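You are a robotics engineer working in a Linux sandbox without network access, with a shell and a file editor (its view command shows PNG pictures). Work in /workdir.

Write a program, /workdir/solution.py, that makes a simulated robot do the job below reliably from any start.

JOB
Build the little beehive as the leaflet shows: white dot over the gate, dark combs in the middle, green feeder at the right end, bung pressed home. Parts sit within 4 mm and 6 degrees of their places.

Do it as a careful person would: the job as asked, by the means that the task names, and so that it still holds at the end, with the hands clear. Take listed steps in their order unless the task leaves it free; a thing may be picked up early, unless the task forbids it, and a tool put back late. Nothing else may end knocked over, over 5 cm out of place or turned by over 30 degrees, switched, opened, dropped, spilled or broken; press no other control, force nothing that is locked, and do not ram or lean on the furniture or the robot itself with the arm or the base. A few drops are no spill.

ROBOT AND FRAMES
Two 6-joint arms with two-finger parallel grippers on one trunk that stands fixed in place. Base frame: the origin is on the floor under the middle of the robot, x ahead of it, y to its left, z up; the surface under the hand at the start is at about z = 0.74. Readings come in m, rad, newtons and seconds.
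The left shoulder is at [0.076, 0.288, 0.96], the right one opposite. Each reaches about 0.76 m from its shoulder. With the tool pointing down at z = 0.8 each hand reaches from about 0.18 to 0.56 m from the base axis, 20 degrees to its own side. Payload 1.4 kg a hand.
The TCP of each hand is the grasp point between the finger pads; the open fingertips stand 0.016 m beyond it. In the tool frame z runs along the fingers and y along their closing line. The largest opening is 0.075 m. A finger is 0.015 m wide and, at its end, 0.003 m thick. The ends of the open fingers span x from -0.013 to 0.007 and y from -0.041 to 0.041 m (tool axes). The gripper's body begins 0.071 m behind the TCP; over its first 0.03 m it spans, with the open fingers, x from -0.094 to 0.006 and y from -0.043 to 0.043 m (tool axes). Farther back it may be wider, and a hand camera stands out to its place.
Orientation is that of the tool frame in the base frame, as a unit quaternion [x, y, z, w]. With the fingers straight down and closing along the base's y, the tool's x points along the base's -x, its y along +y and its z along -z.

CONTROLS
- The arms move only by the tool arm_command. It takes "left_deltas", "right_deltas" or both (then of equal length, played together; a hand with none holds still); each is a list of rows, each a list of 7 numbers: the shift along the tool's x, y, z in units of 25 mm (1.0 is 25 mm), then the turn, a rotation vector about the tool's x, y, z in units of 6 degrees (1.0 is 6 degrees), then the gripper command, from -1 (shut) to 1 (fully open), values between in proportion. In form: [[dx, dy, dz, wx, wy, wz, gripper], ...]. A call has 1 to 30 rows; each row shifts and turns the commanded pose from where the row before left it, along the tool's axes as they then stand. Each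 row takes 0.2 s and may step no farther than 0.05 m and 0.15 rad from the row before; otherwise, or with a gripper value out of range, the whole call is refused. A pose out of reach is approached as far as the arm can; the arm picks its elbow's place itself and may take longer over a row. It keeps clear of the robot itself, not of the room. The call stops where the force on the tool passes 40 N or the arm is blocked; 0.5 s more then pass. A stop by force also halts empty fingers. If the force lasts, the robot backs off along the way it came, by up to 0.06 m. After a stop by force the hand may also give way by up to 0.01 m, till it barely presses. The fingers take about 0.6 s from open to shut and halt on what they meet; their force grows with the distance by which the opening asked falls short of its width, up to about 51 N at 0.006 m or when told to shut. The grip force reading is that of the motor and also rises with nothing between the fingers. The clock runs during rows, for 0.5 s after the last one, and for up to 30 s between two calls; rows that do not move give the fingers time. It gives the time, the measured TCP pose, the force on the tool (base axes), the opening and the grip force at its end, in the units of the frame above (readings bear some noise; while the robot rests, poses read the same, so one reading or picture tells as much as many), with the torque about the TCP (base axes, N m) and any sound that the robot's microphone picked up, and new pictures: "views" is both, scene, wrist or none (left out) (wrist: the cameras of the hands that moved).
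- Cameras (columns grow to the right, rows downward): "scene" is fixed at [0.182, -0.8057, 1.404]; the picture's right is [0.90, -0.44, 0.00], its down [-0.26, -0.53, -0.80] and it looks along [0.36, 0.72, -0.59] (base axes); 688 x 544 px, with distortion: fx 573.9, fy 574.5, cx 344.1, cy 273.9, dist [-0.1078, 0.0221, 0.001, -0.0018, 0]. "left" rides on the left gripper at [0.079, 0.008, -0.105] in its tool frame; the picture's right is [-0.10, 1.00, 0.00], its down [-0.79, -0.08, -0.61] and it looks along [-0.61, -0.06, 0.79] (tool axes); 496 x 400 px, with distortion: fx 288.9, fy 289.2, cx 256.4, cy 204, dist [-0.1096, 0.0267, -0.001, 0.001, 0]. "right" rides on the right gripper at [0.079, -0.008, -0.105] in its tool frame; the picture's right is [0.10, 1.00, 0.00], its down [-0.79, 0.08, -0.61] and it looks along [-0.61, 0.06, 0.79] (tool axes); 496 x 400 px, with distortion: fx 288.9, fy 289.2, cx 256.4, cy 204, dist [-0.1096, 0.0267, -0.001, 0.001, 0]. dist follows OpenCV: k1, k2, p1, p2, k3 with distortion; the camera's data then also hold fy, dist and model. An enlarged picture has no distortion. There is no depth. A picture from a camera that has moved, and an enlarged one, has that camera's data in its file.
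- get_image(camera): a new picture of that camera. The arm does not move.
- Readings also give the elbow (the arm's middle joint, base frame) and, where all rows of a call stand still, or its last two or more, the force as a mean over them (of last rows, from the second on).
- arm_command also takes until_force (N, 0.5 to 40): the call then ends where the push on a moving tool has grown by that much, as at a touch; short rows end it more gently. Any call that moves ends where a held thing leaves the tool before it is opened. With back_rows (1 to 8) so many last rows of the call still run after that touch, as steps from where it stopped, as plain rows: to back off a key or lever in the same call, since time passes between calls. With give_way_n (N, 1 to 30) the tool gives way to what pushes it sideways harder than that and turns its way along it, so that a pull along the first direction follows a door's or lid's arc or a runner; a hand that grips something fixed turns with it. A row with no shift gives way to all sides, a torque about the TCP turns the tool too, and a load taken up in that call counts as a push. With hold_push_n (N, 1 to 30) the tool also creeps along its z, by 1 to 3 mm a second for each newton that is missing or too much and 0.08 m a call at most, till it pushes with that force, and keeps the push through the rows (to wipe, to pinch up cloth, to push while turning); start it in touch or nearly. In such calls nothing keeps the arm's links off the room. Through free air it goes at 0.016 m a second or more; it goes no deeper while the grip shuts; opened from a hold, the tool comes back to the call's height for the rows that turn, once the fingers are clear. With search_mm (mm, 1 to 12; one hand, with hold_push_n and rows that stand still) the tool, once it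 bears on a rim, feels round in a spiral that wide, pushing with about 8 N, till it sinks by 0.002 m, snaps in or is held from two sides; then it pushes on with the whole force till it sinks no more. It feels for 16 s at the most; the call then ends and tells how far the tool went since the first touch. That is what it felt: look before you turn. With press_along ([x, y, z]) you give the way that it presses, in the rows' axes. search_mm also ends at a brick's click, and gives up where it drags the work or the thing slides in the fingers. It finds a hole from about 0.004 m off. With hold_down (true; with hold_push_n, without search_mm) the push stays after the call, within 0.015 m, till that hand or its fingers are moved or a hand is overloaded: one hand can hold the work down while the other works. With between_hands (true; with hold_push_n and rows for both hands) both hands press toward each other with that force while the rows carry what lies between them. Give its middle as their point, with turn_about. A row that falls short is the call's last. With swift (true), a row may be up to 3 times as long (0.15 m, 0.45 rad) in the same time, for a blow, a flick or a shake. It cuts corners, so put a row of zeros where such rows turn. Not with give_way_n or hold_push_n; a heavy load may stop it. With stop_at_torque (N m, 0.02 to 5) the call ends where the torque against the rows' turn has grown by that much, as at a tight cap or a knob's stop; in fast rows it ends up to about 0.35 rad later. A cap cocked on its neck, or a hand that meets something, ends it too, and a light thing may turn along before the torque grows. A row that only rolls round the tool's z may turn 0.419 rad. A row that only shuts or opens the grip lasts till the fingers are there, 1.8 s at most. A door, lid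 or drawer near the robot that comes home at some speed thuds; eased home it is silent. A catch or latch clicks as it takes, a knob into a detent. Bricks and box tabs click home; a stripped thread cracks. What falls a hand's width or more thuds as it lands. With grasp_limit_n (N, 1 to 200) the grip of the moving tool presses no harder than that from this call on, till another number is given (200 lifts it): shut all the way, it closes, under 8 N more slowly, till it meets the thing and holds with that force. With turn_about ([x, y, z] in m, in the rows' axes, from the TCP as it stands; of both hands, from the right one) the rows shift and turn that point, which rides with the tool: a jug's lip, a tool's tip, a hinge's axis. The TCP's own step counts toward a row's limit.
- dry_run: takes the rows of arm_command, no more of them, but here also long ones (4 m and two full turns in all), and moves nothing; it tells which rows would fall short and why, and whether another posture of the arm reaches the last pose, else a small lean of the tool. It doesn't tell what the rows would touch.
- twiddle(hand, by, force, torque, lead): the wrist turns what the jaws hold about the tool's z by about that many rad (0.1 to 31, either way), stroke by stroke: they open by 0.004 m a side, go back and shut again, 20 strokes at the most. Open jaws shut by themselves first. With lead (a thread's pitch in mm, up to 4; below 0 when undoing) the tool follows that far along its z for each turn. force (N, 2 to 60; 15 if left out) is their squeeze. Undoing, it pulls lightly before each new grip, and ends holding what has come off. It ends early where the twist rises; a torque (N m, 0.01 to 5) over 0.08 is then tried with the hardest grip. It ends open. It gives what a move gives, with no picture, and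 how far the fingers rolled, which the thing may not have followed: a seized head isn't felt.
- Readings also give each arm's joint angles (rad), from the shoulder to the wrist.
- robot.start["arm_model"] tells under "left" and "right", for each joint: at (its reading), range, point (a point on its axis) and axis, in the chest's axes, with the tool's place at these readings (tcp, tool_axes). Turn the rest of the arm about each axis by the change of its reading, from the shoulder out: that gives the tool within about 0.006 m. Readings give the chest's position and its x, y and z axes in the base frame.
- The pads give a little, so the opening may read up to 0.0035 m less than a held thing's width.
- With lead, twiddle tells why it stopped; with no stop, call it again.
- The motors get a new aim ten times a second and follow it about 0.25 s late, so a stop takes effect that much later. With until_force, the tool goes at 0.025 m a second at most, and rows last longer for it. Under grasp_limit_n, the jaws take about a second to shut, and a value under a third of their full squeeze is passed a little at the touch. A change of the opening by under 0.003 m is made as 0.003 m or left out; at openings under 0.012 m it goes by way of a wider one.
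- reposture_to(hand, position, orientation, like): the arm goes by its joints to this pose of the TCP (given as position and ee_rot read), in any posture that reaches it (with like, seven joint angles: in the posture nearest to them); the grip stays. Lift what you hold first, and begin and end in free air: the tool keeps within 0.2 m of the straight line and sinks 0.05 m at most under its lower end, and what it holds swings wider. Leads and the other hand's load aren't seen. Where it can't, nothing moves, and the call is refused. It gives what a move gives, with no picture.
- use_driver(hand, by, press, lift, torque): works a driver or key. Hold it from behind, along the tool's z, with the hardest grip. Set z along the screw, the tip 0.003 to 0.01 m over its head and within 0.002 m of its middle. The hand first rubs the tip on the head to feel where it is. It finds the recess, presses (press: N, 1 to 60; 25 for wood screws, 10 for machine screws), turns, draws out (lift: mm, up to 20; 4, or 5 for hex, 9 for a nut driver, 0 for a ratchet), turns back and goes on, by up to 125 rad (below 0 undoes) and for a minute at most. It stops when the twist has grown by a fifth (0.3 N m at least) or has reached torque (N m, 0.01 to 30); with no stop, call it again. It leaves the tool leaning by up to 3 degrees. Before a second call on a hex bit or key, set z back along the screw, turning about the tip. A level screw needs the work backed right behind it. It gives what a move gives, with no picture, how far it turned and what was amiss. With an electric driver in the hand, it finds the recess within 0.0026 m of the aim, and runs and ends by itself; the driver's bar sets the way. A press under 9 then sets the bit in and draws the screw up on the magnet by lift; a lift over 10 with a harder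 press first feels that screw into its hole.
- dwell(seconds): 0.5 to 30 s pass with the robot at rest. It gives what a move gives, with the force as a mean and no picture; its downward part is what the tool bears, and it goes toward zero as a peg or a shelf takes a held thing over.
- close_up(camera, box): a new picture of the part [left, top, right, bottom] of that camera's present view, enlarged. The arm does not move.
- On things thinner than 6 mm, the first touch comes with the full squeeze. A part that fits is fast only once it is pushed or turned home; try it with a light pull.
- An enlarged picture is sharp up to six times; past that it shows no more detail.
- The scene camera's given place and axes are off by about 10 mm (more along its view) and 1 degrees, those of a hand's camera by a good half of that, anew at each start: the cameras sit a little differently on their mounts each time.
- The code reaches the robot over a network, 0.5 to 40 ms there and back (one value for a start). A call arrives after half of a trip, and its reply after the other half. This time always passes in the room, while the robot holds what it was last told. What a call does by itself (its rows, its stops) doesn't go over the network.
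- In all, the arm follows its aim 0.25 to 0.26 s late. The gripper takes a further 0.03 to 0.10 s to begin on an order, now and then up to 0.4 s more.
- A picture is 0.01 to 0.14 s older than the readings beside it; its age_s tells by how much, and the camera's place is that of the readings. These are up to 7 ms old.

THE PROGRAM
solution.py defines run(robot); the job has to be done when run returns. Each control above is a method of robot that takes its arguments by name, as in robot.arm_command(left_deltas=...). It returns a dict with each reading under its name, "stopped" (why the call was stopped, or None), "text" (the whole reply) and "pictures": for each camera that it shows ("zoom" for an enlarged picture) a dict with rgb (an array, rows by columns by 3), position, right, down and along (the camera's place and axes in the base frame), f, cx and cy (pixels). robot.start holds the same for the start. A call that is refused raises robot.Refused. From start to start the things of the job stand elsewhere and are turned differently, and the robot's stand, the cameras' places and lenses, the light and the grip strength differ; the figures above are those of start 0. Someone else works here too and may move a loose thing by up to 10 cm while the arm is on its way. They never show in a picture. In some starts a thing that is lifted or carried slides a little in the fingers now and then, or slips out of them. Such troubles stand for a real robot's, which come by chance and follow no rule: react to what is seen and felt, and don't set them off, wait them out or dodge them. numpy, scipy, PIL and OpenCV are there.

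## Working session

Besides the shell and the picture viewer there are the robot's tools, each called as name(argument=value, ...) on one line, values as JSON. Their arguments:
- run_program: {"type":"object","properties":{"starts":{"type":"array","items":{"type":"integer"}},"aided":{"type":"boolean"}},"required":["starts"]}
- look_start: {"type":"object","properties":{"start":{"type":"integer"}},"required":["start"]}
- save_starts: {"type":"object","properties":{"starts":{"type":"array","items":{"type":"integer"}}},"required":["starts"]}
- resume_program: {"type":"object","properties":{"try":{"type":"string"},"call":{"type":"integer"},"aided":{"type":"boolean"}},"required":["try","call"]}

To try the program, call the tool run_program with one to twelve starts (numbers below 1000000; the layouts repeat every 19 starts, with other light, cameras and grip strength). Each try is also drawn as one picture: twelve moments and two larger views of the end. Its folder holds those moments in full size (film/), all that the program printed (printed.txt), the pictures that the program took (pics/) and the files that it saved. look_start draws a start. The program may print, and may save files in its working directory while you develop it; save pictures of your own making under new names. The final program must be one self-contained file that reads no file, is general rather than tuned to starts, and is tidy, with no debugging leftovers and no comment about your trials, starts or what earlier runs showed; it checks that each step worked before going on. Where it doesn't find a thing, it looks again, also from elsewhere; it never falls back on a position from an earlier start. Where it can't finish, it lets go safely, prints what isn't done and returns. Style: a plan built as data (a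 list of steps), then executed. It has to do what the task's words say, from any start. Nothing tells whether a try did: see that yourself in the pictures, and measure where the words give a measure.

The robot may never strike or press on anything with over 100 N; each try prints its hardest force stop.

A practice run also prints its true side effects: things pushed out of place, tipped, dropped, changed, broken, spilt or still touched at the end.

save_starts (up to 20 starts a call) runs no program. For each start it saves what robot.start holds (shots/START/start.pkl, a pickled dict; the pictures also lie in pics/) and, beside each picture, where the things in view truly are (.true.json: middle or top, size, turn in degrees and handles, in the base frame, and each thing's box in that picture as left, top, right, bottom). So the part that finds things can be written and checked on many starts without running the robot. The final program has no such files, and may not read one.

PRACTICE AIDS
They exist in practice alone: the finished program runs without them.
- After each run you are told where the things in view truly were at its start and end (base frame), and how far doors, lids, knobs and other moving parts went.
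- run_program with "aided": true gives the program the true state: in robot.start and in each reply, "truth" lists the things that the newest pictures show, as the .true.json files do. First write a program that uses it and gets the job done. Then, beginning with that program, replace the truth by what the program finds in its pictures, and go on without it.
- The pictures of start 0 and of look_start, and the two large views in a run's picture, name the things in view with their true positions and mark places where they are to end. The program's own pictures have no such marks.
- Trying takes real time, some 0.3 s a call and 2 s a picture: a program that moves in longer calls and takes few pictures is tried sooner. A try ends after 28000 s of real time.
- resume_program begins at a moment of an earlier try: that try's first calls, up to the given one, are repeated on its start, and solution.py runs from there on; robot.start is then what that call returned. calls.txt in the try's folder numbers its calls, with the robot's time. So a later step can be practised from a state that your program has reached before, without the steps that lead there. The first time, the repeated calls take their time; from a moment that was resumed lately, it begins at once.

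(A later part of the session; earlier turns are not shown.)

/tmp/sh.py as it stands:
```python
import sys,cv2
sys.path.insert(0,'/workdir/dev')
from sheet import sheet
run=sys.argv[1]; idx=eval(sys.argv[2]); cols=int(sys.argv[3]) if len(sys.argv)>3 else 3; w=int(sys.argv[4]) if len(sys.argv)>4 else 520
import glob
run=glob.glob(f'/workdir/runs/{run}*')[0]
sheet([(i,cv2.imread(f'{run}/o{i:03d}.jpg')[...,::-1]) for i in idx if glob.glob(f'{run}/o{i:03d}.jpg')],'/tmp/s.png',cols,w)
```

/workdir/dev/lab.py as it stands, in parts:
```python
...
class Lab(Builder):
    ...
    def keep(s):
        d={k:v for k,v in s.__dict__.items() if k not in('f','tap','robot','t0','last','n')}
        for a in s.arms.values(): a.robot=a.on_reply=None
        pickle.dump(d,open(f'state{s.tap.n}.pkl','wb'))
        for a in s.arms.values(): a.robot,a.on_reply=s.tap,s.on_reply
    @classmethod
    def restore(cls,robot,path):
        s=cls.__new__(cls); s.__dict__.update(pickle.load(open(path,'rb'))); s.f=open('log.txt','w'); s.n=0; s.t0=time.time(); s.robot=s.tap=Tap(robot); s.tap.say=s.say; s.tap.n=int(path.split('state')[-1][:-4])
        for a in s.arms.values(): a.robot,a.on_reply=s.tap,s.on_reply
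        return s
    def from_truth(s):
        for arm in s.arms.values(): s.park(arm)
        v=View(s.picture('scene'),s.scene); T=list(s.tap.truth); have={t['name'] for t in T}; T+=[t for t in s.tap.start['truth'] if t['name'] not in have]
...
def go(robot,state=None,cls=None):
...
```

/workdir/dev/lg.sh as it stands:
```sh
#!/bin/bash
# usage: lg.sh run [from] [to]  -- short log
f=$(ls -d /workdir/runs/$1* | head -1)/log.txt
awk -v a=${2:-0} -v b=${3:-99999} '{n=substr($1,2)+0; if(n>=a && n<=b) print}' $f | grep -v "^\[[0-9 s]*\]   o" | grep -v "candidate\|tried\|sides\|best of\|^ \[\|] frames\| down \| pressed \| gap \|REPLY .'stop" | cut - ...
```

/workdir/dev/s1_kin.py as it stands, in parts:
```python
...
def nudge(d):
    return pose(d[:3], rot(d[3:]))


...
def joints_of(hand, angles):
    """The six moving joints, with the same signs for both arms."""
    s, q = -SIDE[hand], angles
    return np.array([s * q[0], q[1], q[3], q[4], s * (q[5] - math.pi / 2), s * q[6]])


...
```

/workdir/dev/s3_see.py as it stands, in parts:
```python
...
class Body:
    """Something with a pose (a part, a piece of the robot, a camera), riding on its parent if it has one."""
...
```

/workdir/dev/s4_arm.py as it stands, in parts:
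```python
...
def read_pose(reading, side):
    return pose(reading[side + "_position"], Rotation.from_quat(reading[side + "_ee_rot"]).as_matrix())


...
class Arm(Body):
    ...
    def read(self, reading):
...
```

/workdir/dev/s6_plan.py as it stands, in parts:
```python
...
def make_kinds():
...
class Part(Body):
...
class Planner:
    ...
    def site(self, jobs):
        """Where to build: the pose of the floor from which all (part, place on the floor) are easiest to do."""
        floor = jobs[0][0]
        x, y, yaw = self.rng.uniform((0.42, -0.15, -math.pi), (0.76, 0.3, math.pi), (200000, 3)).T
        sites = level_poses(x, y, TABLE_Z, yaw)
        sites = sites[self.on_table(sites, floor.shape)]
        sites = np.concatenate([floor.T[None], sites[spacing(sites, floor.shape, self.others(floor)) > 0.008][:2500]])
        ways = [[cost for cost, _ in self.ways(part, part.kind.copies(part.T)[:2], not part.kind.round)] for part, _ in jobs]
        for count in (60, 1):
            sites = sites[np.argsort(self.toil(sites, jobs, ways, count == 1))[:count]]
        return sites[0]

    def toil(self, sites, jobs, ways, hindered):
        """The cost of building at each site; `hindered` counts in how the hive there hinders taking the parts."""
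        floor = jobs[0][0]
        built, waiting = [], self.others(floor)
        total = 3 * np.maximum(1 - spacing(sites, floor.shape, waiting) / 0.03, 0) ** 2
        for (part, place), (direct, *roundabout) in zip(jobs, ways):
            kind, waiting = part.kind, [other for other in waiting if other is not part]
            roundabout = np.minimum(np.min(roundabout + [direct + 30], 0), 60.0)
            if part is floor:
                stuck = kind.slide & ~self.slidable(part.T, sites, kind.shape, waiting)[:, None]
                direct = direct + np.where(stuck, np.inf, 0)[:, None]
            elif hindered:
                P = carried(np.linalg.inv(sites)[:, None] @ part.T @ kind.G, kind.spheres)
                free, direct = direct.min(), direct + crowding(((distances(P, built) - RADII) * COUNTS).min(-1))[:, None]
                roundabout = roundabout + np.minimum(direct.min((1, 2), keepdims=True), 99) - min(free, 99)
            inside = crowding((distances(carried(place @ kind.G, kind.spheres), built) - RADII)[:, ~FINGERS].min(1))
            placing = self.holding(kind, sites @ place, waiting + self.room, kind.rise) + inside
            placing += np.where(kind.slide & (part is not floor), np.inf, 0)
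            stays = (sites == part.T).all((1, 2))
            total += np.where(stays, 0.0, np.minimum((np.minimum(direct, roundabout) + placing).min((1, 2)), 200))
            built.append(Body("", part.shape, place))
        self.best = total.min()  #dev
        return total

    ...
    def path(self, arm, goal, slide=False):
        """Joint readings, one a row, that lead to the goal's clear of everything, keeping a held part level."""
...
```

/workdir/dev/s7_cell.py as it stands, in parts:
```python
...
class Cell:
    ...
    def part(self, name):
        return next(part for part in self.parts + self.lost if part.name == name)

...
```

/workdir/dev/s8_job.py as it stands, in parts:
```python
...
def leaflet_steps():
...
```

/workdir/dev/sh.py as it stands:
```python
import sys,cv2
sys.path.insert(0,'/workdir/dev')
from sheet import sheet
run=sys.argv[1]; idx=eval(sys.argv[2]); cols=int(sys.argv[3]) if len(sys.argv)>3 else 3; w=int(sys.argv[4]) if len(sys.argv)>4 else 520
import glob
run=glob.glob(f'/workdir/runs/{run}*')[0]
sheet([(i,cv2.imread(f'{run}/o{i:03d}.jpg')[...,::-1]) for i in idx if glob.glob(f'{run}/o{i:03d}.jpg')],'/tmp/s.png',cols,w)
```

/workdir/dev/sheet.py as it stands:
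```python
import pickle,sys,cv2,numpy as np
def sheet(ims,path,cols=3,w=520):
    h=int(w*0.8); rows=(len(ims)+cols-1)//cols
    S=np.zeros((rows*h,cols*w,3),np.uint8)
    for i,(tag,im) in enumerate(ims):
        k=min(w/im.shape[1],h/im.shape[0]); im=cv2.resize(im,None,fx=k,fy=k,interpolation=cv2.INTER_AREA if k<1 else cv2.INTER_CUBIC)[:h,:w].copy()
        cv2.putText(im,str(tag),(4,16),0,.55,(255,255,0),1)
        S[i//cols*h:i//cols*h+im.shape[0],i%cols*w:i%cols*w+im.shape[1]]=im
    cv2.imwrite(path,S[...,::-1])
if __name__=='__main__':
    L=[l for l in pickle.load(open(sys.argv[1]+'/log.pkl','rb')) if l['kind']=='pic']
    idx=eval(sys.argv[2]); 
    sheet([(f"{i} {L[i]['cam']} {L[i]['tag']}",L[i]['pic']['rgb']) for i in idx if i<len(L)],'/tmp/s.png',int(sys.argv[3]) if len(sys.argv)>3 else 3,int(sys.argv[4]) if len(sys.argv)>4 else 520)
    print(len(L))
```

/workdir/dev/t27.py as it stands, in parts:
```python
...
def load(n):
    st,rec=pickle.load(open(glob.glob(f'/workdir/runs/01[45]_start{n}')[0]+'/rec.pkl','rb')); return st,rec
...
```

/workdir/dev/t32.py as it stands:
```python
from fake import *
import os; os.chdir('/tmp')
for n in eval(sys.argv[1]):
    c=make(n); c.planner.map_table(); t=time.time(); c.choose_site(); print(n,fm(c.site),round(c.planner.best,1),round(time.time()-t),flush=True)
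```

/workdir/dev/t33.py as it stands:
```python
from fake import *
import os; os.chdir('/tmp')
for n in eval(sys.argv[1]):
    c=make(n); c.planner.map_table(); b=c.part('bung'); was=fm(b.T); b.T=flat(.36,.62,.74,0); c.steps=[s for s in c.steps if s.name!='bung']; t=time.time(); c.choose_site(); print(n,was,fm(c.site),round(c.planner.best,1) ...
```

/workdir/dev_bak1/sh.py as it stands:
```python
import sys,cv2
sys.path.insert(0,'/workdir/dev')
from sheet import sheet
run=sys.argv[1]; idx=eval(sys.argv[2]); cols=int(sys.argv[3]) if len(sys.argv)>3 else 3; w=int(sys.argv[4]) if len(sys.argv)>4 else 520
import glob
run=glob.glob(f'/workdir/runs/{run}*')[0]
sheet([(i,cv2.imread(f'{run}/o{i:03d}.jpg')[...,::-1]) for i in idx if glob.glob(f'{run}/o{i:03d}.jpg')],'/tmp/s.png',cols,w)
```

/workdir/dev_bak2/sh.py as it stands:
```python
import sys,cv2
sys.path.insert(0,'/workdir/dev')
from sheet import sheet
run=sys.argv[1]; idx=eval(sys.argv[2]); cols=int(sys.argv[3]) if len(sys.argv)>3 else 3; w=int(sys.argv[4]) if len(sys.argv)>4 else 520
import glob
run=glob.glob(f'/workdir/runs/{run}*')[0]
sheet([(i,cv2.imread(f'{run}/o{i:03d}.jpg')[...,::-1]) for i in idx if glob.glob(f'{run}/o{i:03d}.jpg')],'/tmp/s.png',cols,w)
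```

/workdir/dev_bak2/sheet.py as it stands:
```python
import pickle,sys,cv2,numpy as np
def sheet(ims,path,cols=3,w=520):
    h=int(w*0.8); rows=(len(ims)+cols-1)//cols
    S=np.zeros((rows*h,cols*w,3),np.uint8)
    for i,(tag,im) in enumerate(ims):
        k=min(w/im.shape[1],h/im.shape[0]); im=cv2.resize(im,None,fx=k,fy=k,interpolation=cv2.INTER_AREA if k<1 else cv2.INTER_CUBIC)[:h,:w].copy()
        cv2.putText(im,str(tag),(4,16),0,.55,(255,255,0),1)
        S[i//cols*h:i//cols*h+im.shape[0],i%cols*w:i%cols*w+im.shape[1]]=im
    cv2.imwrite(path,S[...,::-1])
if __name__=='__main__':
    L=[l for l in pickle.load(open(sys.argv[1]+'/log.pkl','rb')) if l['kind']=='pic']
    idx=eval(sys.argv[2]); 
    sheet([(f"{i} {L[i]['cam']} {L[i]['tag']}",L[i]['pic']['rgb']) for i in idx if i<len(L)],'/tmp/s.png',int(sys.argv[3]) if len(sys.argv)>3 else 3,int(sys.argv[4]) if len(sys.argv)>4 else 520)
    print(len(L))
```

View /tmp/s.png

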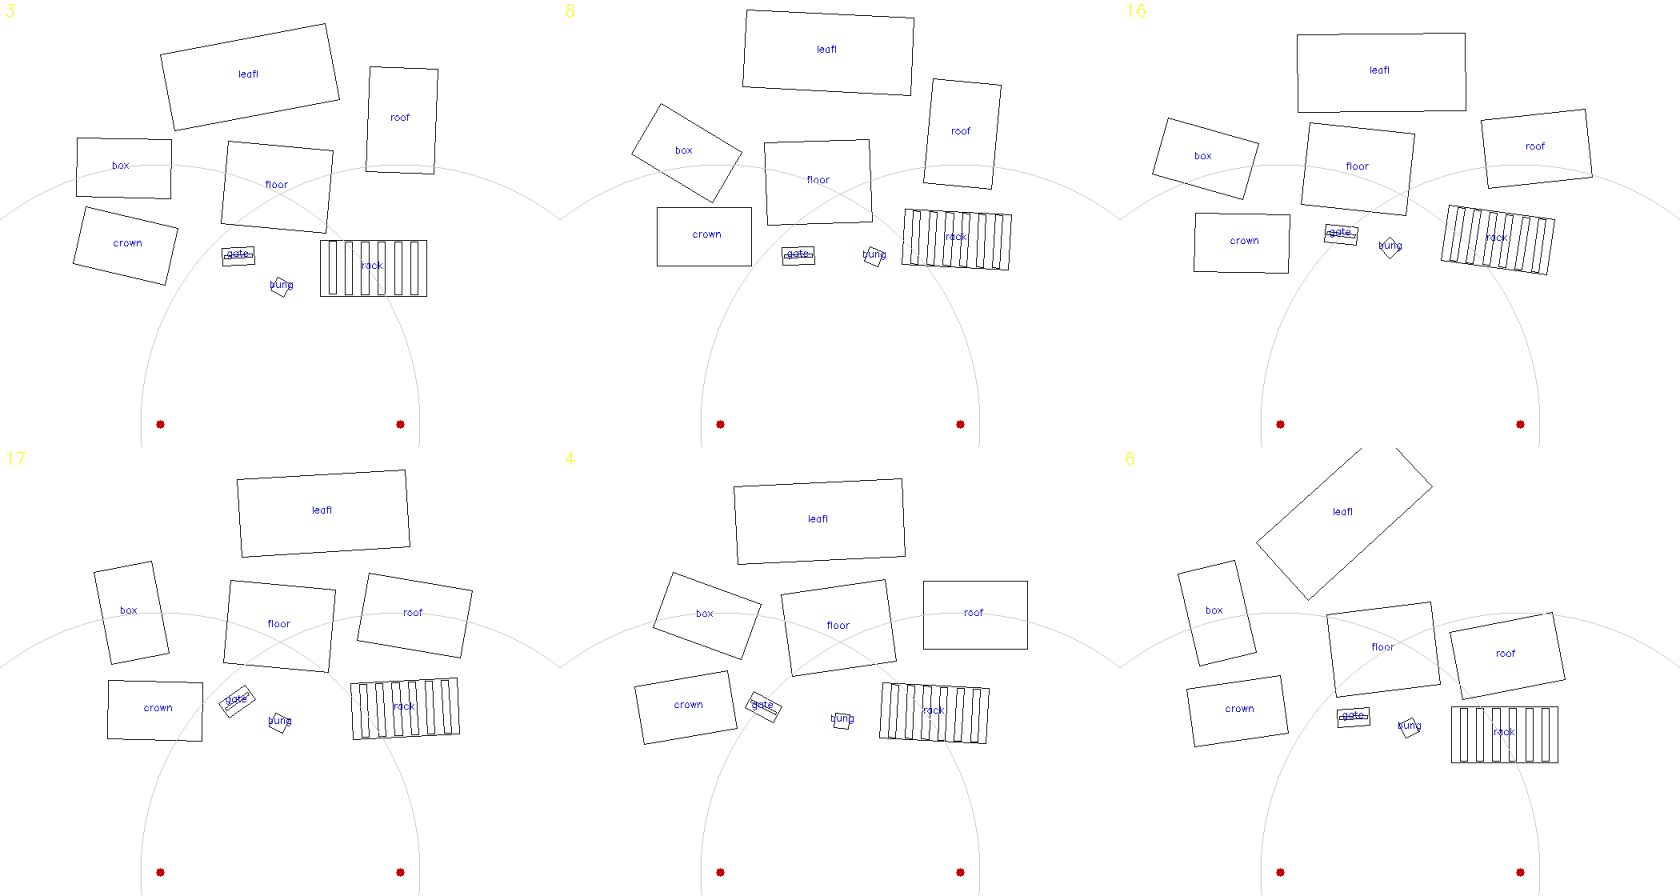

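```bash
cd /workdir/dev; python3 - <<'EOF'
s=open('s6_plan.py').read()
s=s.replace('''            built.append(Body("", part.shape, place))
        self.best = total.min()  #dev''','''            built.append(Body("", part.shape, place))
            self.detail = (self.detail if len(built) > 1 else []) + [total.copy()]  #dev
        self.best, self.detail = total.min(), np.diff(np.array(self.detail)[:, total.argmin()], prepend=0)  #dev''')
open('s6_plan.py','w').write(s)
EOF
sed -i 's/round(c.planner.best,1),/round(c.planner.best,1),c.planner.detail,/' t32.py t33.py
export OMP_NUM_THREADS=1 OPENBLAS_NUM_THREADS=1; (timeout 550 python3 t32.py "[3,8,16,17,4,6]" > /tmp/a.txt &  timeout 550 python3 t33.py "[3,8,16,17,4,6]" > /tmp/b.txt; wait); cat /tmp/a.txt /tmp/b.txt
```

```text
3 (643,3,740,138) 45.6 [11.4  1.8  6.1  2.   1.7  2.1  1.8  1.2  1.   2.6  2.2 11.7] 14
8 (623,-24,740,137) 58.5 [11.7  2.8 21.7  1.2  0.9  2.1  1.3  0.9  0.9  1.6  1.1 12.3] 11
16 (671,6,740,-60) 116.2 [ 4.5  1.   6.3  1.8  1.9  1.9  1.8  3.9  5.5  6.2 60.9 20.5] 12
17 (616,-37,740,-64) 47.0 [14.4  0.9  1.6  1.2  1.3  1.3  1.3  1.3  1.5  2.6  1.  18.8] 12
4 (587,36,740,122) 32.3 [ 1.8  0.9  5.5  0.9  0.9  0.9  0.9  0.9  0.9  0.5  0.5 17.7] 15
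6 (580,34,740,-96) 31.5 [ 1.5  0.3  1.6  2.   1.7  1.3 10.1  1.3  0.9  0.9  0.9  9.2] 13
3 (402,-2,740,-118) (636,-8,740,128) 41.6 [12.6  3.   4.3  1.9  1.1  2.2  1.5  1.   1.   1.4 11.7] 13
8 (478,-85,740,69) (613,-35,740,-27) 26.4 [2.8 0.5 2.  1.3 3.  0.9 1.  4.  4.2 1.3 5.3] 10
16 (500,25,740,134) (663,8,740,-60) 51.3 [ 4.4  0.9  6.2  1.8  1.8  1.8  1.8  2.9  4.2  5.  20.5] 12
17 (432,2,740,-114) (587,-50,740,-57) 39.7 [12.8  0.5  1.6  0.9  0.9  0.9  0.9  0.9  1.   0.9 18.3] 12
4 (437,-5,740,174) (587,34,740,126) 31.5 [ 1.4  0.9  5.5  0.9  0.9  1.   0.9  0.9  0.9  0.5 17.7] 15
6 (420,-23,740,-63) (580,34,740,-96) 30.6 [ 1.5  0.3  1.6  2.   1.7  1.3 10.1  1.3  0.9  0.9  9.2] 12
```

```bash
cd /workdir/dev; sed -i 's/part.kind.copies(part.T)\[:2\]/part.kind.copies(part.T)/' s6_plan.py
export OMP_NUM_THREADS=1 OPENBLAS_NUM_THREADS=1; (timeout 550 python3 t32.py "[3,8,16,17]" > /tmp/a.txt &  timeout 550 python3 fake.py "[16,8]" > /tmp/b.txt; wait); cat /tmp/a.txt /tmp/b.txt;  grep "MISH\|ROUTE" /tmp/fake16.txt | head -20; grep "MISH\|ROUTE" /tmp/fake8.txt | head -20
```

```text
3 (636,-8,740,128) 42.5 [12.6  3.   4.3  1.9  1.1  2.2  1.5  1.   1.   1.4  0.9 11.7] 15
8 (615,-20,740,-43) 30.8 [ 3.2  0.9  2.   1.3  1.4  1.   1.1  2.   3.   1.3  1.4 12.3] 12
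16 (652,10,740,-116) 76.2 [ 2.1 12.1 18.3  2.1 10.   1.7 10.   2.1  1.7  2.6  1.7 11.8] 13
17 (616,-37,740,-64) 47.0 [14.4  0.9  1.6  1.2  1.3  1.3  1.3  1.3  1.5  2.6  1.  18.8] 14
The beehive is built.
16 ok [] 266 45
The beehive is built.
8 ok [] 225 48
[0 0s 13] ROUTE floor (664,54,740,-88) l45[-34 -68]>(615,-20,740,-43) 1.7
[13 26s 16] ROUTE gate (480,104,746,-88) l45[0 0]>(576,-73,758,-43) 0.9
[26 46s 16] ROUTE box (737,383,740,59) l54[-34  66]>(634,-10,758,-43) 2.0
[41 74s 19] ROUTE comb (524,-230,749,-93) r54[0 0]>(622,2,769,-43) 1.3
[63 118s 20] ROUTE comb (516,-394,749,-93) r54[  0 -14]>(647,-22,769,-43) 1.5
[81 151s 22] ROUTE foundation (526,-189,749,-93) r45[  0 -14]>(572,48,769,-43) 1.1
[97 178s 24] ROUTE foundation (520,-312,749,-93) r54[0 0]>(597,25,769,-43) 1.3
[115 210s 26] ROUTE foundation (518,-353,749,-93) r54[  0 -28]>(672,-45,769,-43) 2.0
[134 244s 28] ROUTE feeder (522,-271,749,-93) r54[  0 -42]>(697,-68,769,-43) 3.8
[152 274s 29] ROUTE crown board (528,340,740,-90) l54[8 0]>(634,-10,868,137) 2.8
[167 314s 33] ROUTE bung (478,-85,740,69) r54[4 7]>(634,-10,878,137) 1.4
[194 386s 38] ROUTE roof (785,-306,740,175) r62[16  0]=(350,-60,920,-100)l54[-32   0]>(634,-10,856,-43) 12.3grep: /tmp/fake16.txt: binary file matches
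```

```bash
cd /workdir/dev; python3 - <<'EOF'
s=open('lab.py').read()
s=s.replace('''        for a in s.arms.values(): a.robot,a.on_reply=s.tap,s.on_reply
        return s''','''        for a in s.arms.values(): a.robot,a.on_reply=s.tap,s.on_reply
        s.kinds=make_kinds(); s.planner.shunned={}
        for p in s.parts+s.lost:
            p.kind=s.kinds[p.name]; p.shape=p.kind.shape
            for k,v in Part(p.name,p.kind,p.T).__dict__.items(): p.__dict__.setdefault(k,v)
        for old,new in zip(s.steps[::-1],leaflet_steps()[::-1]):
            old.__dict__.update({k:v for k,v in new.__dict__.items() if k not in('part','rounds','failures','accepted') or k not in old.__dict__})
        return s''')
s=s.replace("""        d={k:v for k,v in s.__dict__.items() if k not in('f','tap','robot','t0','last','n')}""","""        d={k:v for k,v in s.__dict__.items() if k not in('f','tap','robot','t0','last','n')}; d['snaps']=[]""")
open('lab.py','w').write(s)
EOF
cat > ../solution.py <<'EOF'
import sys; sys.path.insert(0,'/workdir/dev')
from lab import *
def run(robot): go(robot,'/workdir/runs/016_start42/state501.pkl')
EOF
```

```text
(no output)
```

resume_program(try="016_start42", call=501, aided=true)

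```text
start 42: the program ran to its end; ended at 1098 s after 178 calls; force stops 0; side effects: none; picture: runs/019_start42/film.png
truly, at the start (base frame, m): hive floor middle [0.67, 0.003, 0.758], turned 98.0 degrees; entrance gate middle [0.472, 0.191, 0.765], turned -118.0 degrees; hive box middle [0.7, 0.332, 0.795], turned 70.0 degrees; foundation frame middle [0.462, -0.134, 0.797], turned -93.0 degrees; foundation frame middle [0.455, -0.257, 0.797], turned -93.0 degrees; comb frame middle [0.46, -0.175, 0.797], turned -93.0 degrees; comb frame middle [0.451, -0.339, 0.797], turned -93.0 degrees; foundation frame middle [0.453, -0.298, 0.797], turned -93.0 degrees; frame feeder middle [0.458, -0.216, 0.797], turned -93.0 degrees; crown board middle [0.471, 0.385, 0.752], turned -80.0 degrees; hive roof middle [0.702, -0.339, 0.785], turned 90.0 degrees; cork bung middle [0.437, -0.005, 0.755], turned 174.0 degrees; gate block middle [0.472, 0.191, 0.748], turned -118.0 degrees; frame rack middle [0.457, -0.236, 0.789], turned -93.0 degrees
truly, at the end (base frame, m): hive floor middle [0.601, 0.036, 0.758], turned 122.0 degrees; hive box middle [0.586, 0.027, 0.813], turned 122.0 degrees; hive roof middle [0.588, 0.026, 0.901], turned -58.0 degrees; gate block middle [0.472, 0.191, 0.748], turned -118.0 degrees; frame rack middle [0.458, -0.236, 0.789], turned -93.0 degrees
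The beehive is built.
```

```bash
cd /workdir; dev/lg.sh 019
```

```text
[506 810s 8] over 0.3903976147805486 [-0.6  0.5 -8.2 -0.5  0.4 -0.2]
[507 811s 10] touch [-0.7  1.  -2.8 -0.7 -0.  -0.1] | err [ 0.1 -0.2 -0.3] t0
[508 816s 15] REPLY {'heard': 'snap'}
[508 816s 15] push [-0.9  1.5 -1.8 -0.5 -0.4  0. ] | err [ 0.1 -0.2  0.7] t0
[512 819s 20] ROUTE roof (707,-337,739,90) r62[32  0]~40=(350,-60,920,-100)l45[-32   0]>(589,29,856,-58) 17.8
[527 859s 44] at grasp [ 3.7 -5.7  5.9  0.2  0.2 -1.1]
[527 859s 44] MISHAP the fingers did not get to the roof
[529 862s 46] ROUTE roof (707,-337,739,90) r62[-32   0]~-50=(350,-60,920,80)l45[32  0]>(589,29,856,122) 18.9
[541 883s 60] at grasp [ 1.5 -4.3  5.6 -0.2  1.1 -0.1]
[541 883s 60] MISHAP the fingers did not get to the roof
[542 885s 61] ROUTE roof (707,-337,739,90) r54[16  0]~50=(350,-60,920,-100)l54[-32   0]>(589,29,856,-58) 19.5
[554 905s 74] at grasp [ 1.7 -4.9  3.4  0.1  0.9 -0.6]
[574 946s 129] at grasp [ 0.3  0.2 -1.6  0.   0.5  0.3]
[592 983s 180] aimed [1.] [ 0.5  2.  10.   0.2 -0.5  0. ] | err [-14.2  -0.8  -2. ] t1
[593 985s 182] dipped [-0.2  1.4 -3.1 -0.5  0.5  0.1] | err [-14.2  -0.9  -3.1] t0
[594 986s 184] dipped [ 2.8  2.7 -4.9 -0.3  0.1 -0.1] | err [-13.7  -0.6  -2.9] t0
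[597 988s 188] aimed [1.] [ 1.4 -0.   4.   0.2 -0.1 -0.1] | err [-14.8  -1.6  -2. ] t0
[598 990s 191] dipped [ 1.3 -0.1 -4.3 -0.2  0.5 -0.1] | err [-14.6  -1.1  -4.3] t0
[599 992s 193] dipped [ 3.3  0.2 -5.6 -0.2  0.2 -0.3] | err [-14.5  -0.2  -4.5] t0
[610 1006s 218] aimed [6.6] [ 6.9  1.3 13.   0.5 -1.9 -0.5] | err [-13.6  -0.1  -3. ] t2
[620 1019s 240] aimed [6.] [ 6.4  2.5 13.   0.7 -1.9 -0.1] | err [-16.   -1.8  -4. ] t2
[630 1032s 264] aimed [6.6] [ 6.9  3.  13.4  0.9 -2.  -0.3] | err [-16.4  -2.1  -3.6] t2
[631 1034s 268] dipped [15.8  2.4  4.8  0.4 -2.9 -0.8] | err [-15.9  -1.4  -4.2] t3
[632 1035s 270] dipped [14.7  2.4  0.6  0.1 -2.6 -0.8] | err [-15.6  -2.5  -4.5] t3
[637 1039s 277] left [ 9.  -0.  -0.7 -0.1  0.1 -0.6] | err [-10.7   0.   -0.7] t0
[637 1039s 277] ROUTE roof (594,22,855,-58) l54[-16   0]>(589,29,856,-58) 1.6
[641 1043s 282] at grasp [ 1.2 -0.7 -0.3 -0.1 -0.4  0.2]
[655 1060s 310] aimed [0.8] [ 1.5  0.2  5.8 -0.6 -0.2 -0. ] | err [ 0.3 -1.3 -2.2] t1
[656 1062s 312] dipped [-1.  -0.4 -9.5 -1.5  1.1  0.1] | err [ 1.3 -2.4 -2.6] t2
[666 1075s 325] aimed [1.3] [ 0.8  1.3  7.4 -0.5  0.8 -0.2] | err [-0.2 -1.1 -1.6] t1
[671 1080s 331] aimed [1.] [ 0.4  1.1  5.6 -0.4  0.7 -0.3] | err [ 0.4 -0.8 -1.4] t1
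[672 1082s 333] dipped [ 1.5  1.4 -1.  -0.7  0.8 -0.3] | err [-0.3 -0.4 -3. ] t1
[677 1086s 338] left [ 2.4  1.1 -0.2 -0.2 -0.  -0.3] | err [-0.5  0.2 -0.2] t0
[679 1098s 344] END []
[679 1098s 344] robot calls took 316
```

```bash
cd /workdir/dev; awk '{n=substr($1,2)+0; if(n>=512 && n<=600) print}' ../runs/019_start42/log.txt | cut -c1-200; python3 sh.py 019 "[6,7,12,13,14,15,16,17,18,19,20,21,22,23,24,25]" 4 460
```

```text
[512 819s 19]   o2  left[ 0.1  2.  -1.3 -0.3 -0.1  0.1] 
[512 819s 20] ROUTE roof (707,-337,739,90) r62[32  0]~40=(350,-60,920,-100)l45[-32   0]>(589,29,856,-58) 17.8
[518 845s 36]   o4  righ[ 1.7 -1.6  0.8  0.   0.  -0.1] 
[527 859s 44] at grasp [ 3.7 -5.7  5.9  0.2  0.2 -1.1]
[527 859s 44] MISHAP the fingers did not get to the roof
[529 862s 46] ROUTE roof (707,-337,739,90) r62[-32   0]~-50=(350,-60,920,80)l45[32  0]>(589,29,856,122) 18.9
[532 869s 52]   o6  
[541 883s 60] at grasp [ 1.5 -4.3  5.6 -0.2  1.1 -0.1]
[541 883s 60] MISHAP the fingers did not get to the roof
[542 885s 61] ROUTE roof (707,-337,739,90) r54[16  0]~50=(350,-60,920,-100)l54[-32   0]>(589,29,856,-58) 19.5
[545 890s 66]   o8  righ[ 2.3 -1.7  0.9  0.  -0.1  0. ] 
[554 905s 74] at grasp [ 1.7 -4.9  3.4  0.1  0.9 -0.6]
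[555 907s 76] gap 0.0217
[558 908s 79]   o10 roo:0.5/235 roof[-8.6  0.2  2.5 -0.1 -0.7  0.3] 
[561 911s 83]   o12 roo:0.6/307 
[568 931s 113]   o14 roo:0.4/224 gat:0.3/11 
[572 942s 126]   o16 roo:0.5/247 gat:0.3/11 left[-0.7  0.4  2.6  0.  -0.2 -0.1] 
[574 946s 129] at grasp [ 0.3  0.2 -1.6  0.   0.5  0.3]
[575 947s 130] gap 0.0217
[583 964s 152]   o18 roo:0.6/296 gat:0.3/10 left[-2.1  2.1 -1.7 -0.1 -0.2  0.5] roof[-2.1 -1.3  0.5  0.6 -0.3 -0. ] 
[586 975s 169]   o20 roo:0.5/265 
[591 981s 177]   o22 roo:0.5/278 cro:0.6/53 left[-0.8  1.6 -1.6 -0.3 -0.2  0. ] 
[592 983s 180] aimed [1.] [ 0.5  2.  10.   0.2 -0.5  0. ] | err [-14.2  -0.8  -2. ] t1
[593 985s 182] dipped [-0.2  1.4 -3.1 -0.5  0.5  0.1] | err [-14.2  -0.9  -3.1] t0
[594 986s 184] dipped [ 2.8  2.7 -4.9 -0.3  0.1 -0.1] | err [-13.7  -0.6  -2.9] t0
[597 988s 188]   o24 roo:0.7/280 
[597 988s 188] aimed [1.] [ 1.4 -0.   4.   0.2 -0.1 -0.1] | err [-14.8  -1.6  -2. ] t0
[598 990s 191] dipped [ 1.3 -0.1 -4.3 -0.2  0.5 -0.1] | err [-14.6  -1.1  -4.3] t0
[599 992s 193] dipped [ 3.3  0.2 -5.6 -0.2  0.2 -0.3] | err [-14.5  -0.2  -4.5] t0
```

View /tmp/s.png

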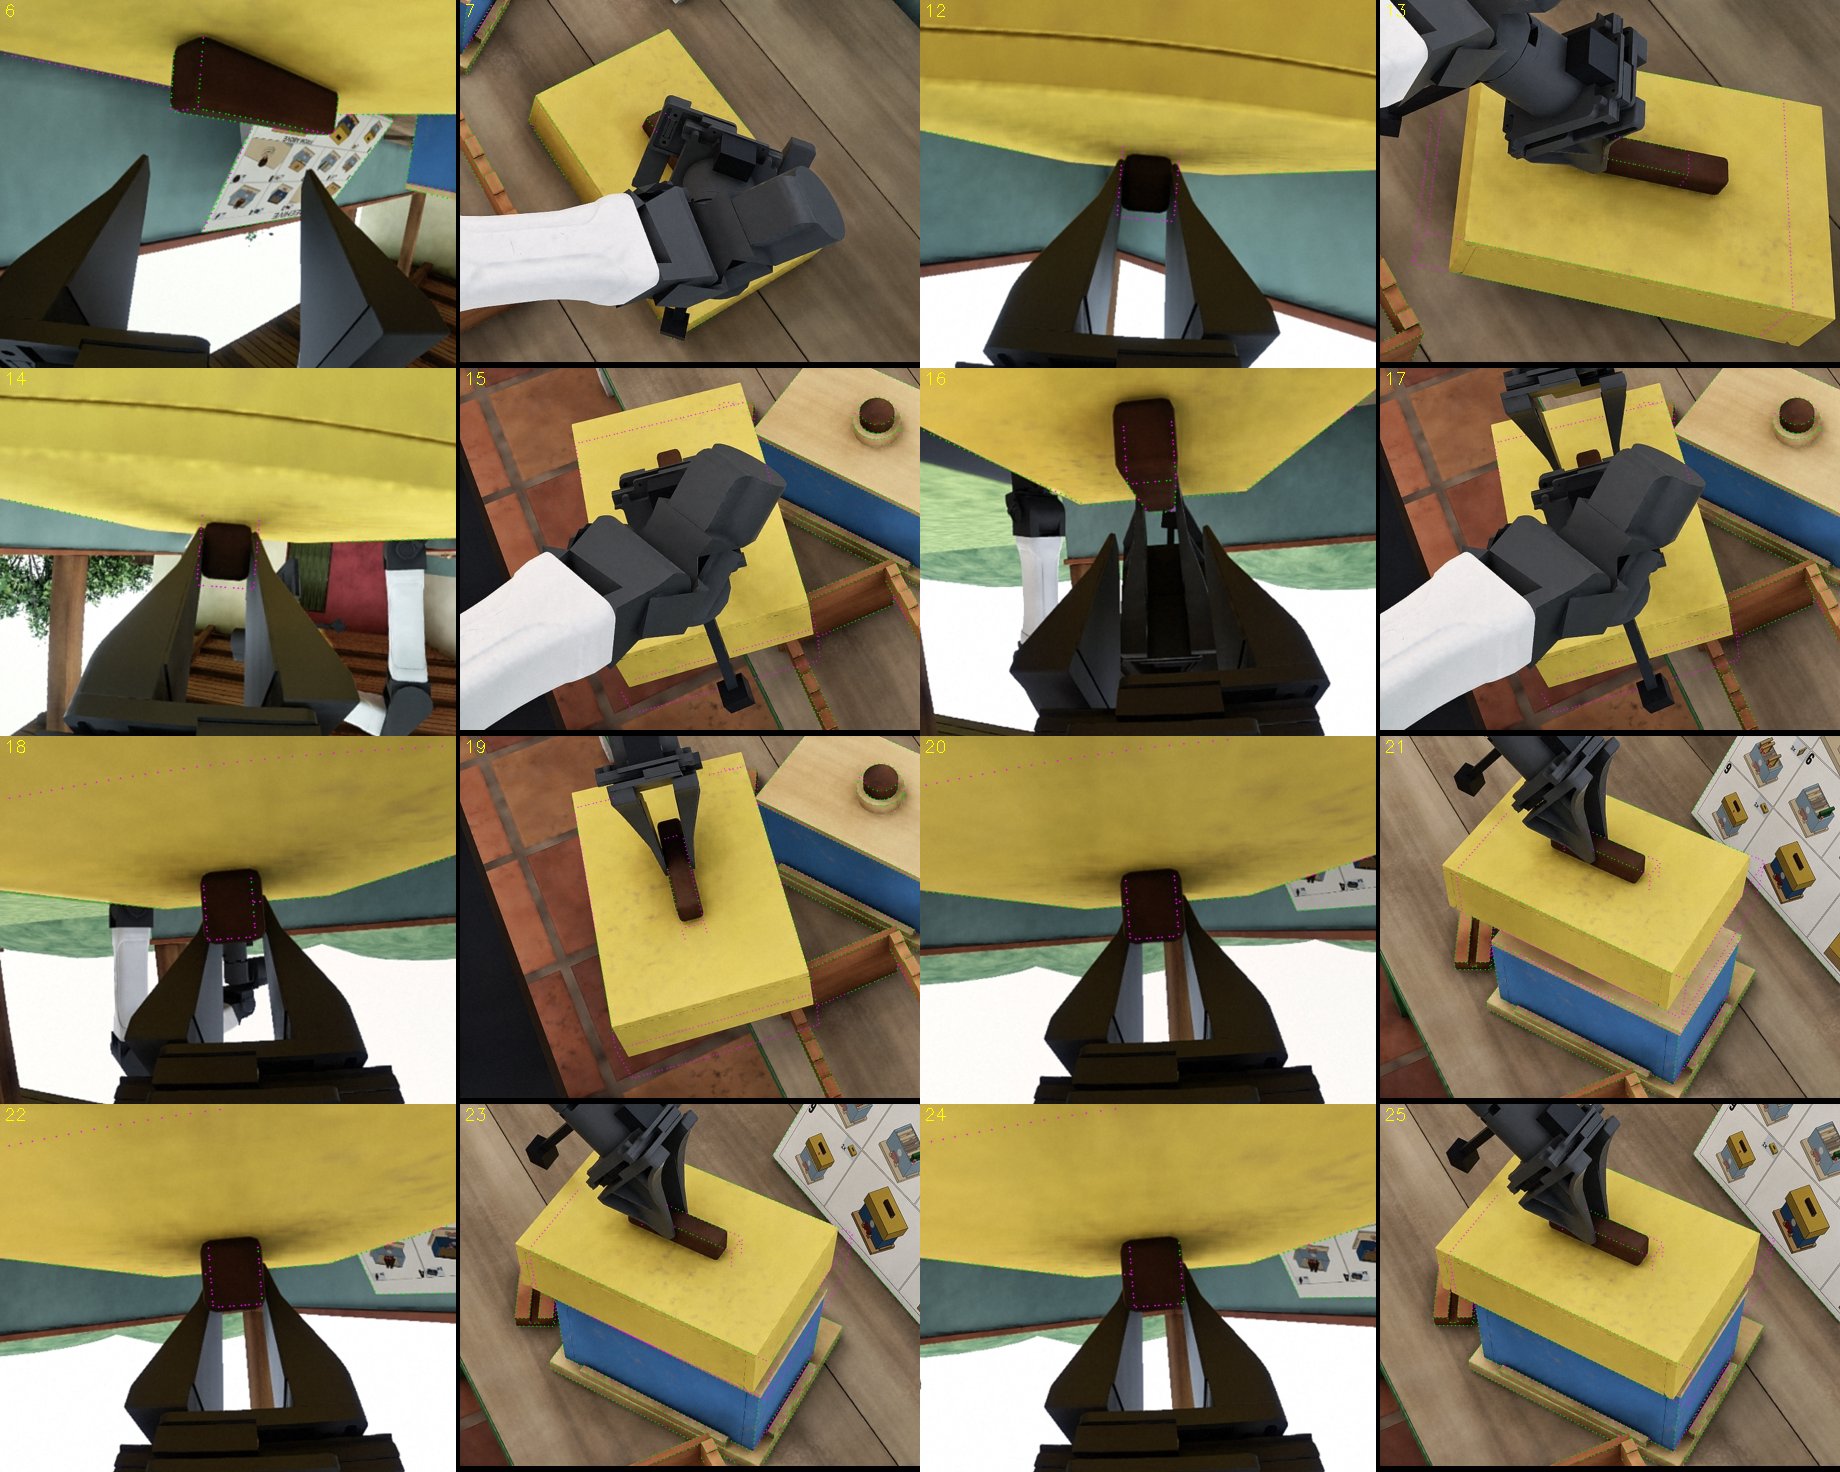

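```bash
cd /workdir/dev; cat > t35.py <<'EOF'
from lab import *
import sys,glob
st,log=pickle.load(open(glob.glob('/workdir/runs/'+sys.argv[1]+'*')[0]+'/log.pkl','rb'))
off=int(sys.argv[2]); a,b=int(sys.argv[3]),int(sys.argv[4])
last=None
for n,(name,k,r) in enumerate(log,off+1):
    for h in SIDE:
        rows=k.get(h+'_deltas')
        if rows and a<=n<=b:
            T=read_pose(r,h); q=joints_of(h,r[h+'_joint angles'])
            print(n,h[0],len(rows),'p',T[:3,3]*1e3,'q',np.round(q*1e3),'F',np.array(r[h+'_wrist_force']),r[h+'_finger_gap'],(r['stopped'] or '')[:18],r.get('heard',''))
EOF
python3 t35.py 019 501 518 556
```

```text
519 r 5 p [ 698.9 -299.5  861.2] q [ 164. 1098.  929.  283.  822.  639.] F [ 4.5  2.  -1.1] 0.0749  
520 r 5 p [ 698.7 -299.8  861.3] q [ 164. 1098.  929.  283.  822.  630.] F [ 6.2  1.1 -0.7] 0.0749  
521 r 5 p [ 698.5 -299.4  861.7] q [ 164. 1098.  927.  284.  822.  630.] F [ 3.   0.8 -0.9] 0.0749  
522 r 5 p [ 699.9 -301.1  831.4] q [ 162. 1155.  934.  227.  829.  642.] F [-5.1 -1.7  1.3] 0.0749  
523 r 5 p [ 700.4 -300.1  828.8] q [ 162. 1155.  946.  209.  822.  644.] F [ 4.9  0.9 -0.3] 0.0749  
524 r 5 p [ 699.5 -299.8  825.3] q [ 164. 1157.  960.  192.  824.  639.] F [ 6.1  1.9 -0.2] 0.0749  
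525 r 5 p [ 699.3 -300.8  825.2] q [ 162. 1157.  962.  188.  822.  630.] F [6.2 1.5 0.2] 0.0749  
526 r 5 p [ 698.9 -301.4  824.8] q [ 162. 1155.  965.  188.  824.  630.] F [-1.7 -1.2 -0.4] 0.0749  
527 r 5 p [ 698.6 -301.1  824.8] q [ 162. 1155.  963.  192.  824.  630.] F [ 4.3  1.  -0.6] 0.0749  
528 l 3 p [ 272.6  357.3 1009.7] q [ 260. -115. 1803. 1354.   -3.    2.] F [1.4 0.4 1.6] 0.03  
529 r 6 p [ 696.3 -298.2  866.8] q [ 168. 1080.  937.  293.  824.  630.] F [ 1.5 -0.4 -3. ] 0.0749  
530 r 25 p [ 695.6 -370.4  872.6] q [-279. 1077.  946.  257. -845. -627.] F [-8.9  3.6  0.5] 0.0749  
533 r 5 p [ 697.4 -368.   869. ] q [-276. 1079.  969.  209. -854. -628.] F [ 4.4 -2.6 -1.5] 0.0749  
534 r 5 p [ 697.4 -368.9  870.2] q [-278. 1079.  965.  216. -854. -627.] F [ 6.2 -1.6  0.6] 0.0749  
535 r 5 p [ 695.4 -369.1  865. ] q [-279. 1079.  981.  206. -854. -627.] F [ 5.6 -1.6 -1.2] 0.0749  
536 r 5 p [ 696.8 -371.2  832.4] q [-281. 1147.  976.  159. -854. -639.] F [-6.9  1.8  1. ] 0.0749  
537 r 5 p [ 698.2 -370.3  829.7] q [-279. 1147.  997.  117. -855. -630.] F [ 5.9 -2.2 -0.7] 0.0749  
538 r 5 p [ 698.1 -370.3  829.7] q [-279. 1147.  998.  117. -855. -630.] F [ 6.  -1.9 -1. ] 0.0749  
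539 r 5 p [ 697.9 -370.9  830.5] q [-281. 1147.  995.  120. -855. -630.] F [ 4.9 -1.5 -0.1] 0.0749  
540 r 5 p [ 697.3 -371.   829.3] q [-281. 1147.  998.  119. -855. -628.] F [ 5.6 -1.4 -1.1] 0.0749  
541 r 5 p [ 697.6 -371.1  829.4] q [-281. 1147. 1000.  113. -857. -628.] F [ 6.1 -1.9  0.5] 0.0749  
542 r 6 p [ 695.1 -367.7  869.9] q [-278. 1065.  995.  199. -857. -628.] F [ 0.   0.7 -2.1] 0.0749  
543 r 22 p [ 700.  -317.8  868.4] q [  84. 1040.  946.  326.  562.  496.] F [ 8.6  0.1 -0.1] 0.0749  
546 r 5 p [ 701.8 -318.6  869.4] q [  82. 1040.  948.  314.  564.  497.] F [ 5.9  1.8 -0.7] 0.0749  
547 r 5 p [ 700.4 -319.1  865.3] q [  82. 1040.  965.  298.  571.  497.] F [4.6 0.7 0.3] 0.0749  
548 r 5 p [ 700.3 -319.2  865.3] q [  82. 1040.  965.  298.  571.  497.] F [-0.6 -0.9  0. ] 0.0749  
549 r 5 p [ 703.6 -323.1  841.5] q [  80. 1089.  970.  241.  590.  504.] F [-8.3 -0.2  1.4] 0.0749  
550 r 5 p [ 703.3 -320.9  838.1] q [  86. 1091.  988.  218.  600.  506.] F [-2.7 -0.2  0.5] 0.0749  
551 r 5 p [ 699.5 -319.2  827.6] q [  84. 1093. 1016.  204.  576.  506.] F [ 2.   0.9 -1. ] 0.0749  
552 r 5 p [ 701.5 -318.6  829.2] q [  86. 1093. 1016.  192.  576.  501.] F [-1.7 -0.4 -0.9] 0.0749  
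553 r 5 p [ 701.6 -318.8  829.5] q [  84. 1093. 1016.  194.  576.  501.] F [ 0.9 -0.2 -1. ] 0.0749  
554 r 5 p [ 701.7 -318.4  829.7] q [  86. 1091. 1014.  194.  576.  503.] F [-0.3 -1.1 -0.6] 0.0749  
555 r 3 p [ 698.5 -322.2  829. ] q [  84. 1091. 1014.  206.  595.  511.] F [ 0.4 -0.3 -0.2] 0.0217  
556 r 3 p [ 698.8 -321.2  828.6] q [  86. 1091. 1018.  201.  597.  511.] F [7.5 0.  1.2] 0.0217  
```

```bash
cd /workdir/dev; cat > t36.py <<'EOF'
from lab import *
import sys,glob,re
def load(run): return pickle.load(open(glob.glob('/workdir/runs/'+run+'*')[0]+'/log.pkl','rb'))
st,log=load(sys.argv[1])
if len(sys.argv)>4:
    st,l0=load(sys.argv[4]); log=l0[:int(sys.argv[5])]+log
a,b=int(sys.argv[2]),int(sys.argv[3])
cmd={h:read_pose(st,h) for h in SIDE}
for n,(name,k,r) in enumerate(log,1):
    for h in SIDE:
        rows=k.get(h+'_deltas')
        if rows:
            cs=[]
            for row in rows: cmd[h]=cmd[h]@nudge(np.r_[np.array(row[:3])*.025,np.array(row[3:6])*math.radians(6)]); cs.append(cmd[h])
            T=read_pose(r,h); q=joints_of(h,r[h+'_joint angles'])
            if r['stopped']: cmd[h]=T
            if a<=n<=b: print(n,h[0],len(rows),'p',T[:3,3]*1e3,'q',np.round(q*1e3).astype(int),'lead',np.round((ik(h,cs[-2])[0]-q)*1e3).astype(int),'rest',np.round((ik(h,cs[-1])[0]-q)*1e3).astype(int),'F',np.array(r[h+'_wrist_force']),r[h+'_finger_gap'],(r['stopped'] or '')[:18],r.get('heard',''))
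EOF
python3 t36.py 019 518 556 016_start42 501
```

```text
519 r 5 p [ 698.9 -299.5  861.2] q [ 164 1098  929  283  822  639] lead [-22   6 -46  19   0 -11] rest [-18   6 -46  32   0   2] F [ 4.5  2.  -1.1] 0.0749  
520 r 5 p [ 698.7 -299.8  861.3] q [ 164 1098  929  283  822  630] lead [-23   6 -54  33   3 -10] rest [-17   6 -41  20   3   2] F [ 6.2  1.1 -0.7] 0.0749  
521 r 5 p [ 698.5 -299.4  861.7] q [ 164 1098  927  284  822  630] lead [-25   6 -55  35   2   3] rest [-17   6 -39  19   2   3] F [ 3.   0.8 -0.9] 0.0749  
522 r 5 p [ 699.9 -301.1  831.4] q [ 162 1155  934  227  829  642] lead [-19  57 -75  31  17  20] rest [-19  57 -75  31  17  20] F [-5.1 -1.7  1.3] 0.0749  
523 r 5 p [ 700.4 -300.1  828.8] q [ 162 1155  946  209  822  644] lead [-24   8 -27  10 -21   3] rest [-19   8 -27  22  -6   3] F [ 4.9  0.9 -0.3] 0.0749  
524 r 5 p [ 699.5 -299.8  825.3] q [ 164 1157  960  192  824  639] lead [-26   6 -30   6  -4 -15] rest [-20   6 -30  18  -4  -2] F [ 6.1  1.9 -0.2] 0.0749  
525 r 5 p [ 699.3 -300.8  825.2] q [ 162 1157  962  188  822  630] lead [-25   7 -50  41   0  -8] rest [-18   7 -36  28   0   4] F [6.2 1.5 0.2] 0.0749  
526 r 5 p [ 698.9 -301.4  824.8] q [ 162 1155  965  188  824  630] lead [-27   9 -54  41  -3   3] rest [-18   9 -38  26  -3   3] F [-1.7 -1.2 -0.4] 0.0749  
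527 r 5 p [ 698.6 -301.1  824.8] q [ 162 1155  963  192  824  630] lead [-28   8 -53  37  -1   3] rest [-17   8 -33  19  -1   3] F [ 4.3  1.  -0.6] 0.0749  
528 l 3 p [ 272.6  357.3 1009.7] q [ 260 -115 1803 1354   -3    2] lead [-3 -9  6 -7 -7 13] rest [-3 -9  6 -7 -7 13] F [1.4 0.4 1.6] 0.03  
529 r 6 p [ 696.3 -298.2  866.8] q [ 168 1080  937  293  824  630] lead [-14  -9 -58  48  -3   2] rest [-14  -9 -58  48  -3   2] F [ 1.5 -0.4 -3. ] 0.0749  
530 r 25 p [ 695.6 -370.4  872.6] q [-279 1077  946  257 -845 -627] lead [-16  53 -72  44 -19 -13] rest [-16  53 -72  44 -19 -13] F [-8.9  3.6  0.5] 0.0749  
533 r 5 p [ 697.4 -368.   869. ] q [-276 1079  969  209 -854 -628] lead [-18   3 -31  13   8   4] rest [-13   3 -31  26   8   4] F [ 4.4 -2.6 -1.5] 0.0749  
534 r 5 p [ 697.4 -368.9  870.2] q [-278 1079  965  216 -854 -627] lead [-19   6 -34  15  -1  21] rest [-13   6 -21   2  -1   8] F [ 6.2 -1.6  0.6] 0.0749  
535 r 5 p [ 695.4 -369.1  865. ] q [-279 1079  981  206 -854 -627] lead [-20   5 -56  30  -1   3] rest [-12   5 -39  17  -1   3] F [ 5.6 -1.6 -1.2] 0.0749  
536 r 5 p [ 696.8 -371.2  832.4] q [-281 1147  976  159 -854 -639] lead [-14  50 -70  23  -8 -12] rest [-14  50 -70  23  -8 -12] F [-6.9  1.8  1. ] 0.0749  
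537 r 5 p [ 698.2 -370.3  829.7] q [-279 1147  997  117 -855 -630] lead [-19   7 -34  13   0  15] rest [-14   7 -34  26   0   2] F [ 5.9 -2.2 -0.7] 0.0749  
538 r 5 p [ 698.1 -370.3  829.7] q [-279 1147  998  117 -855 -630] lead [-20   8 -50  38   0   3] rest [-14   8 -36  25   0   3] F [ 6.  -1.9 -1. ] 0.0749  
539 r 5 p [ 697.9 -370.9  830.5] q [-281 1147  995  120 -855 -630] lead [-20   7 -49  37   0   3] rest [-12   7 -32  21   0   3] F [ 4.9 -1.5 -0.1] 0.0749  
540 r 5 p [ 697.3 -371.   829.3] q [-281 1147  998  119 -855 -628] lead [-21   7 -54  40  -1   0] rest [-12   7 -34  21  -1   1] F [ 5.6 -1.4 -1.1] 0.0749  
541 r 5 p [ 697.6 -371.1  829.4] q [-281 1147 1000  113 -857 -628] lead [-22   7 -60  49   2   2] rest [-12   7 -36  27   2   2] F [ 6.1 -1.9  0.5] 0.0749  
542 r 6 p [ 695.1 -367.7  869.9] q [-278 1065  995  199 -857 -628] lead [ -9  -8 -68  47   1   4] rest [ -9  -8 -68  47   1   4] F [ 0.   0.7 -2.1] 0.0749  
543 r 22 p [ 700.  -317.8  868.4] q [  84 1040  946  326  562  496] lead [-11  -7 -38  18  23  17] rest [-11  -7 -38  18  23  17] F [ 8.6  0.1 -0.1] 0.0749  
546 r 5 p [ 701.8 -318.6  869.4] q [  82 1040  948  314  564  497] lead [-19   9 -47  22   2   3] rest [-14   9 -33  21   2   3] F [ 5.9  1.8 -0.7] 0.0749  
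547 r 5 p [ 700.4 -319.1  865.3] q [  82 1040  965  298  571  497] lead [-19   9 -60  25  19   4] rest [-12   9 -43  25   3   4] F [4.6 0.7 0.3] 0.0749  
548 r 5 p [ 700.3 -319.2  865.3] q [  82 1040  965  298  571  497] lead [-20   9 -59  32   3   3] rest [-12   9 -39  19   3   3] F [-0.6 -0.9  0. ] 0.0749  
549 r 5 p [ 703.6 -323.1  841.5] q [  80 1089  970  241  590  504] lead [-14  60 -54  13   4  18] rest [-14  60 -54  13   4  18] F [-8.3 -0.2  1.4] 0.0749  
550 r 5 p [ 703.3 -320.9  838.1] q [  86 1091  988  218  600  506] lead [-13  52 -38  12  -8   3] rest [-13  24 -37  25  -8   3] F [-2.7 -0.2  0.5] 0.0749  
551 r 5 p [ 699.5 -319.2  827.6] q [  84 1093 1016  204  576  506] lead [-20   7 -26  27 -19   5] rest [-15   7 -40  27  -4   5] F [ 2.   0.9 -1. ] 0.0749  
552 r 5 p [ 701.5 -318.6  829.2] q [  86 1093 1016  192  576  501] lead [-23   9 -51  25  -1  -9] rest [-16   8 -37  25  -1   3] F [-1.7 -0.4 -0.9] 0.0749  
553 r 5 p [ 701.6 -318.8  829.5] q [  84 1093 1016  194  576  501] lead [-22   9 -53  34  -1   4] rest [-14   9 -36  20  -1   4] F [ 0.9 -0.2 -1. ] 0.0749  
554 r 5 p [ 701.7 -318.4  829.7] q [  86 1091 1014  194  576  503] lead [-25  10 -54  36  -1   3] rest [-16  10 -33  20  -1   3] F [-0.3 -1.1 -0.6] 0.0749  
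555 r 3 p [ 698.5 -322.2  829. ] q [  84 1091 1014  206  595  511] lead [-14  10 -33   8 -20  -5] rest [-14  10 -33   8 -20  -5] F [ 0.4 -0.3 -0.2] 0.0217  
556 r 3 p [ 698.8 -321.2  828.6] q [  86 1091 1018  201  597  511] lead [ -9   9 -24  18  -2   4] rest [ -9   9 -24  18  -2   4] F [7.5 0.  1.2] 0.0217  
```

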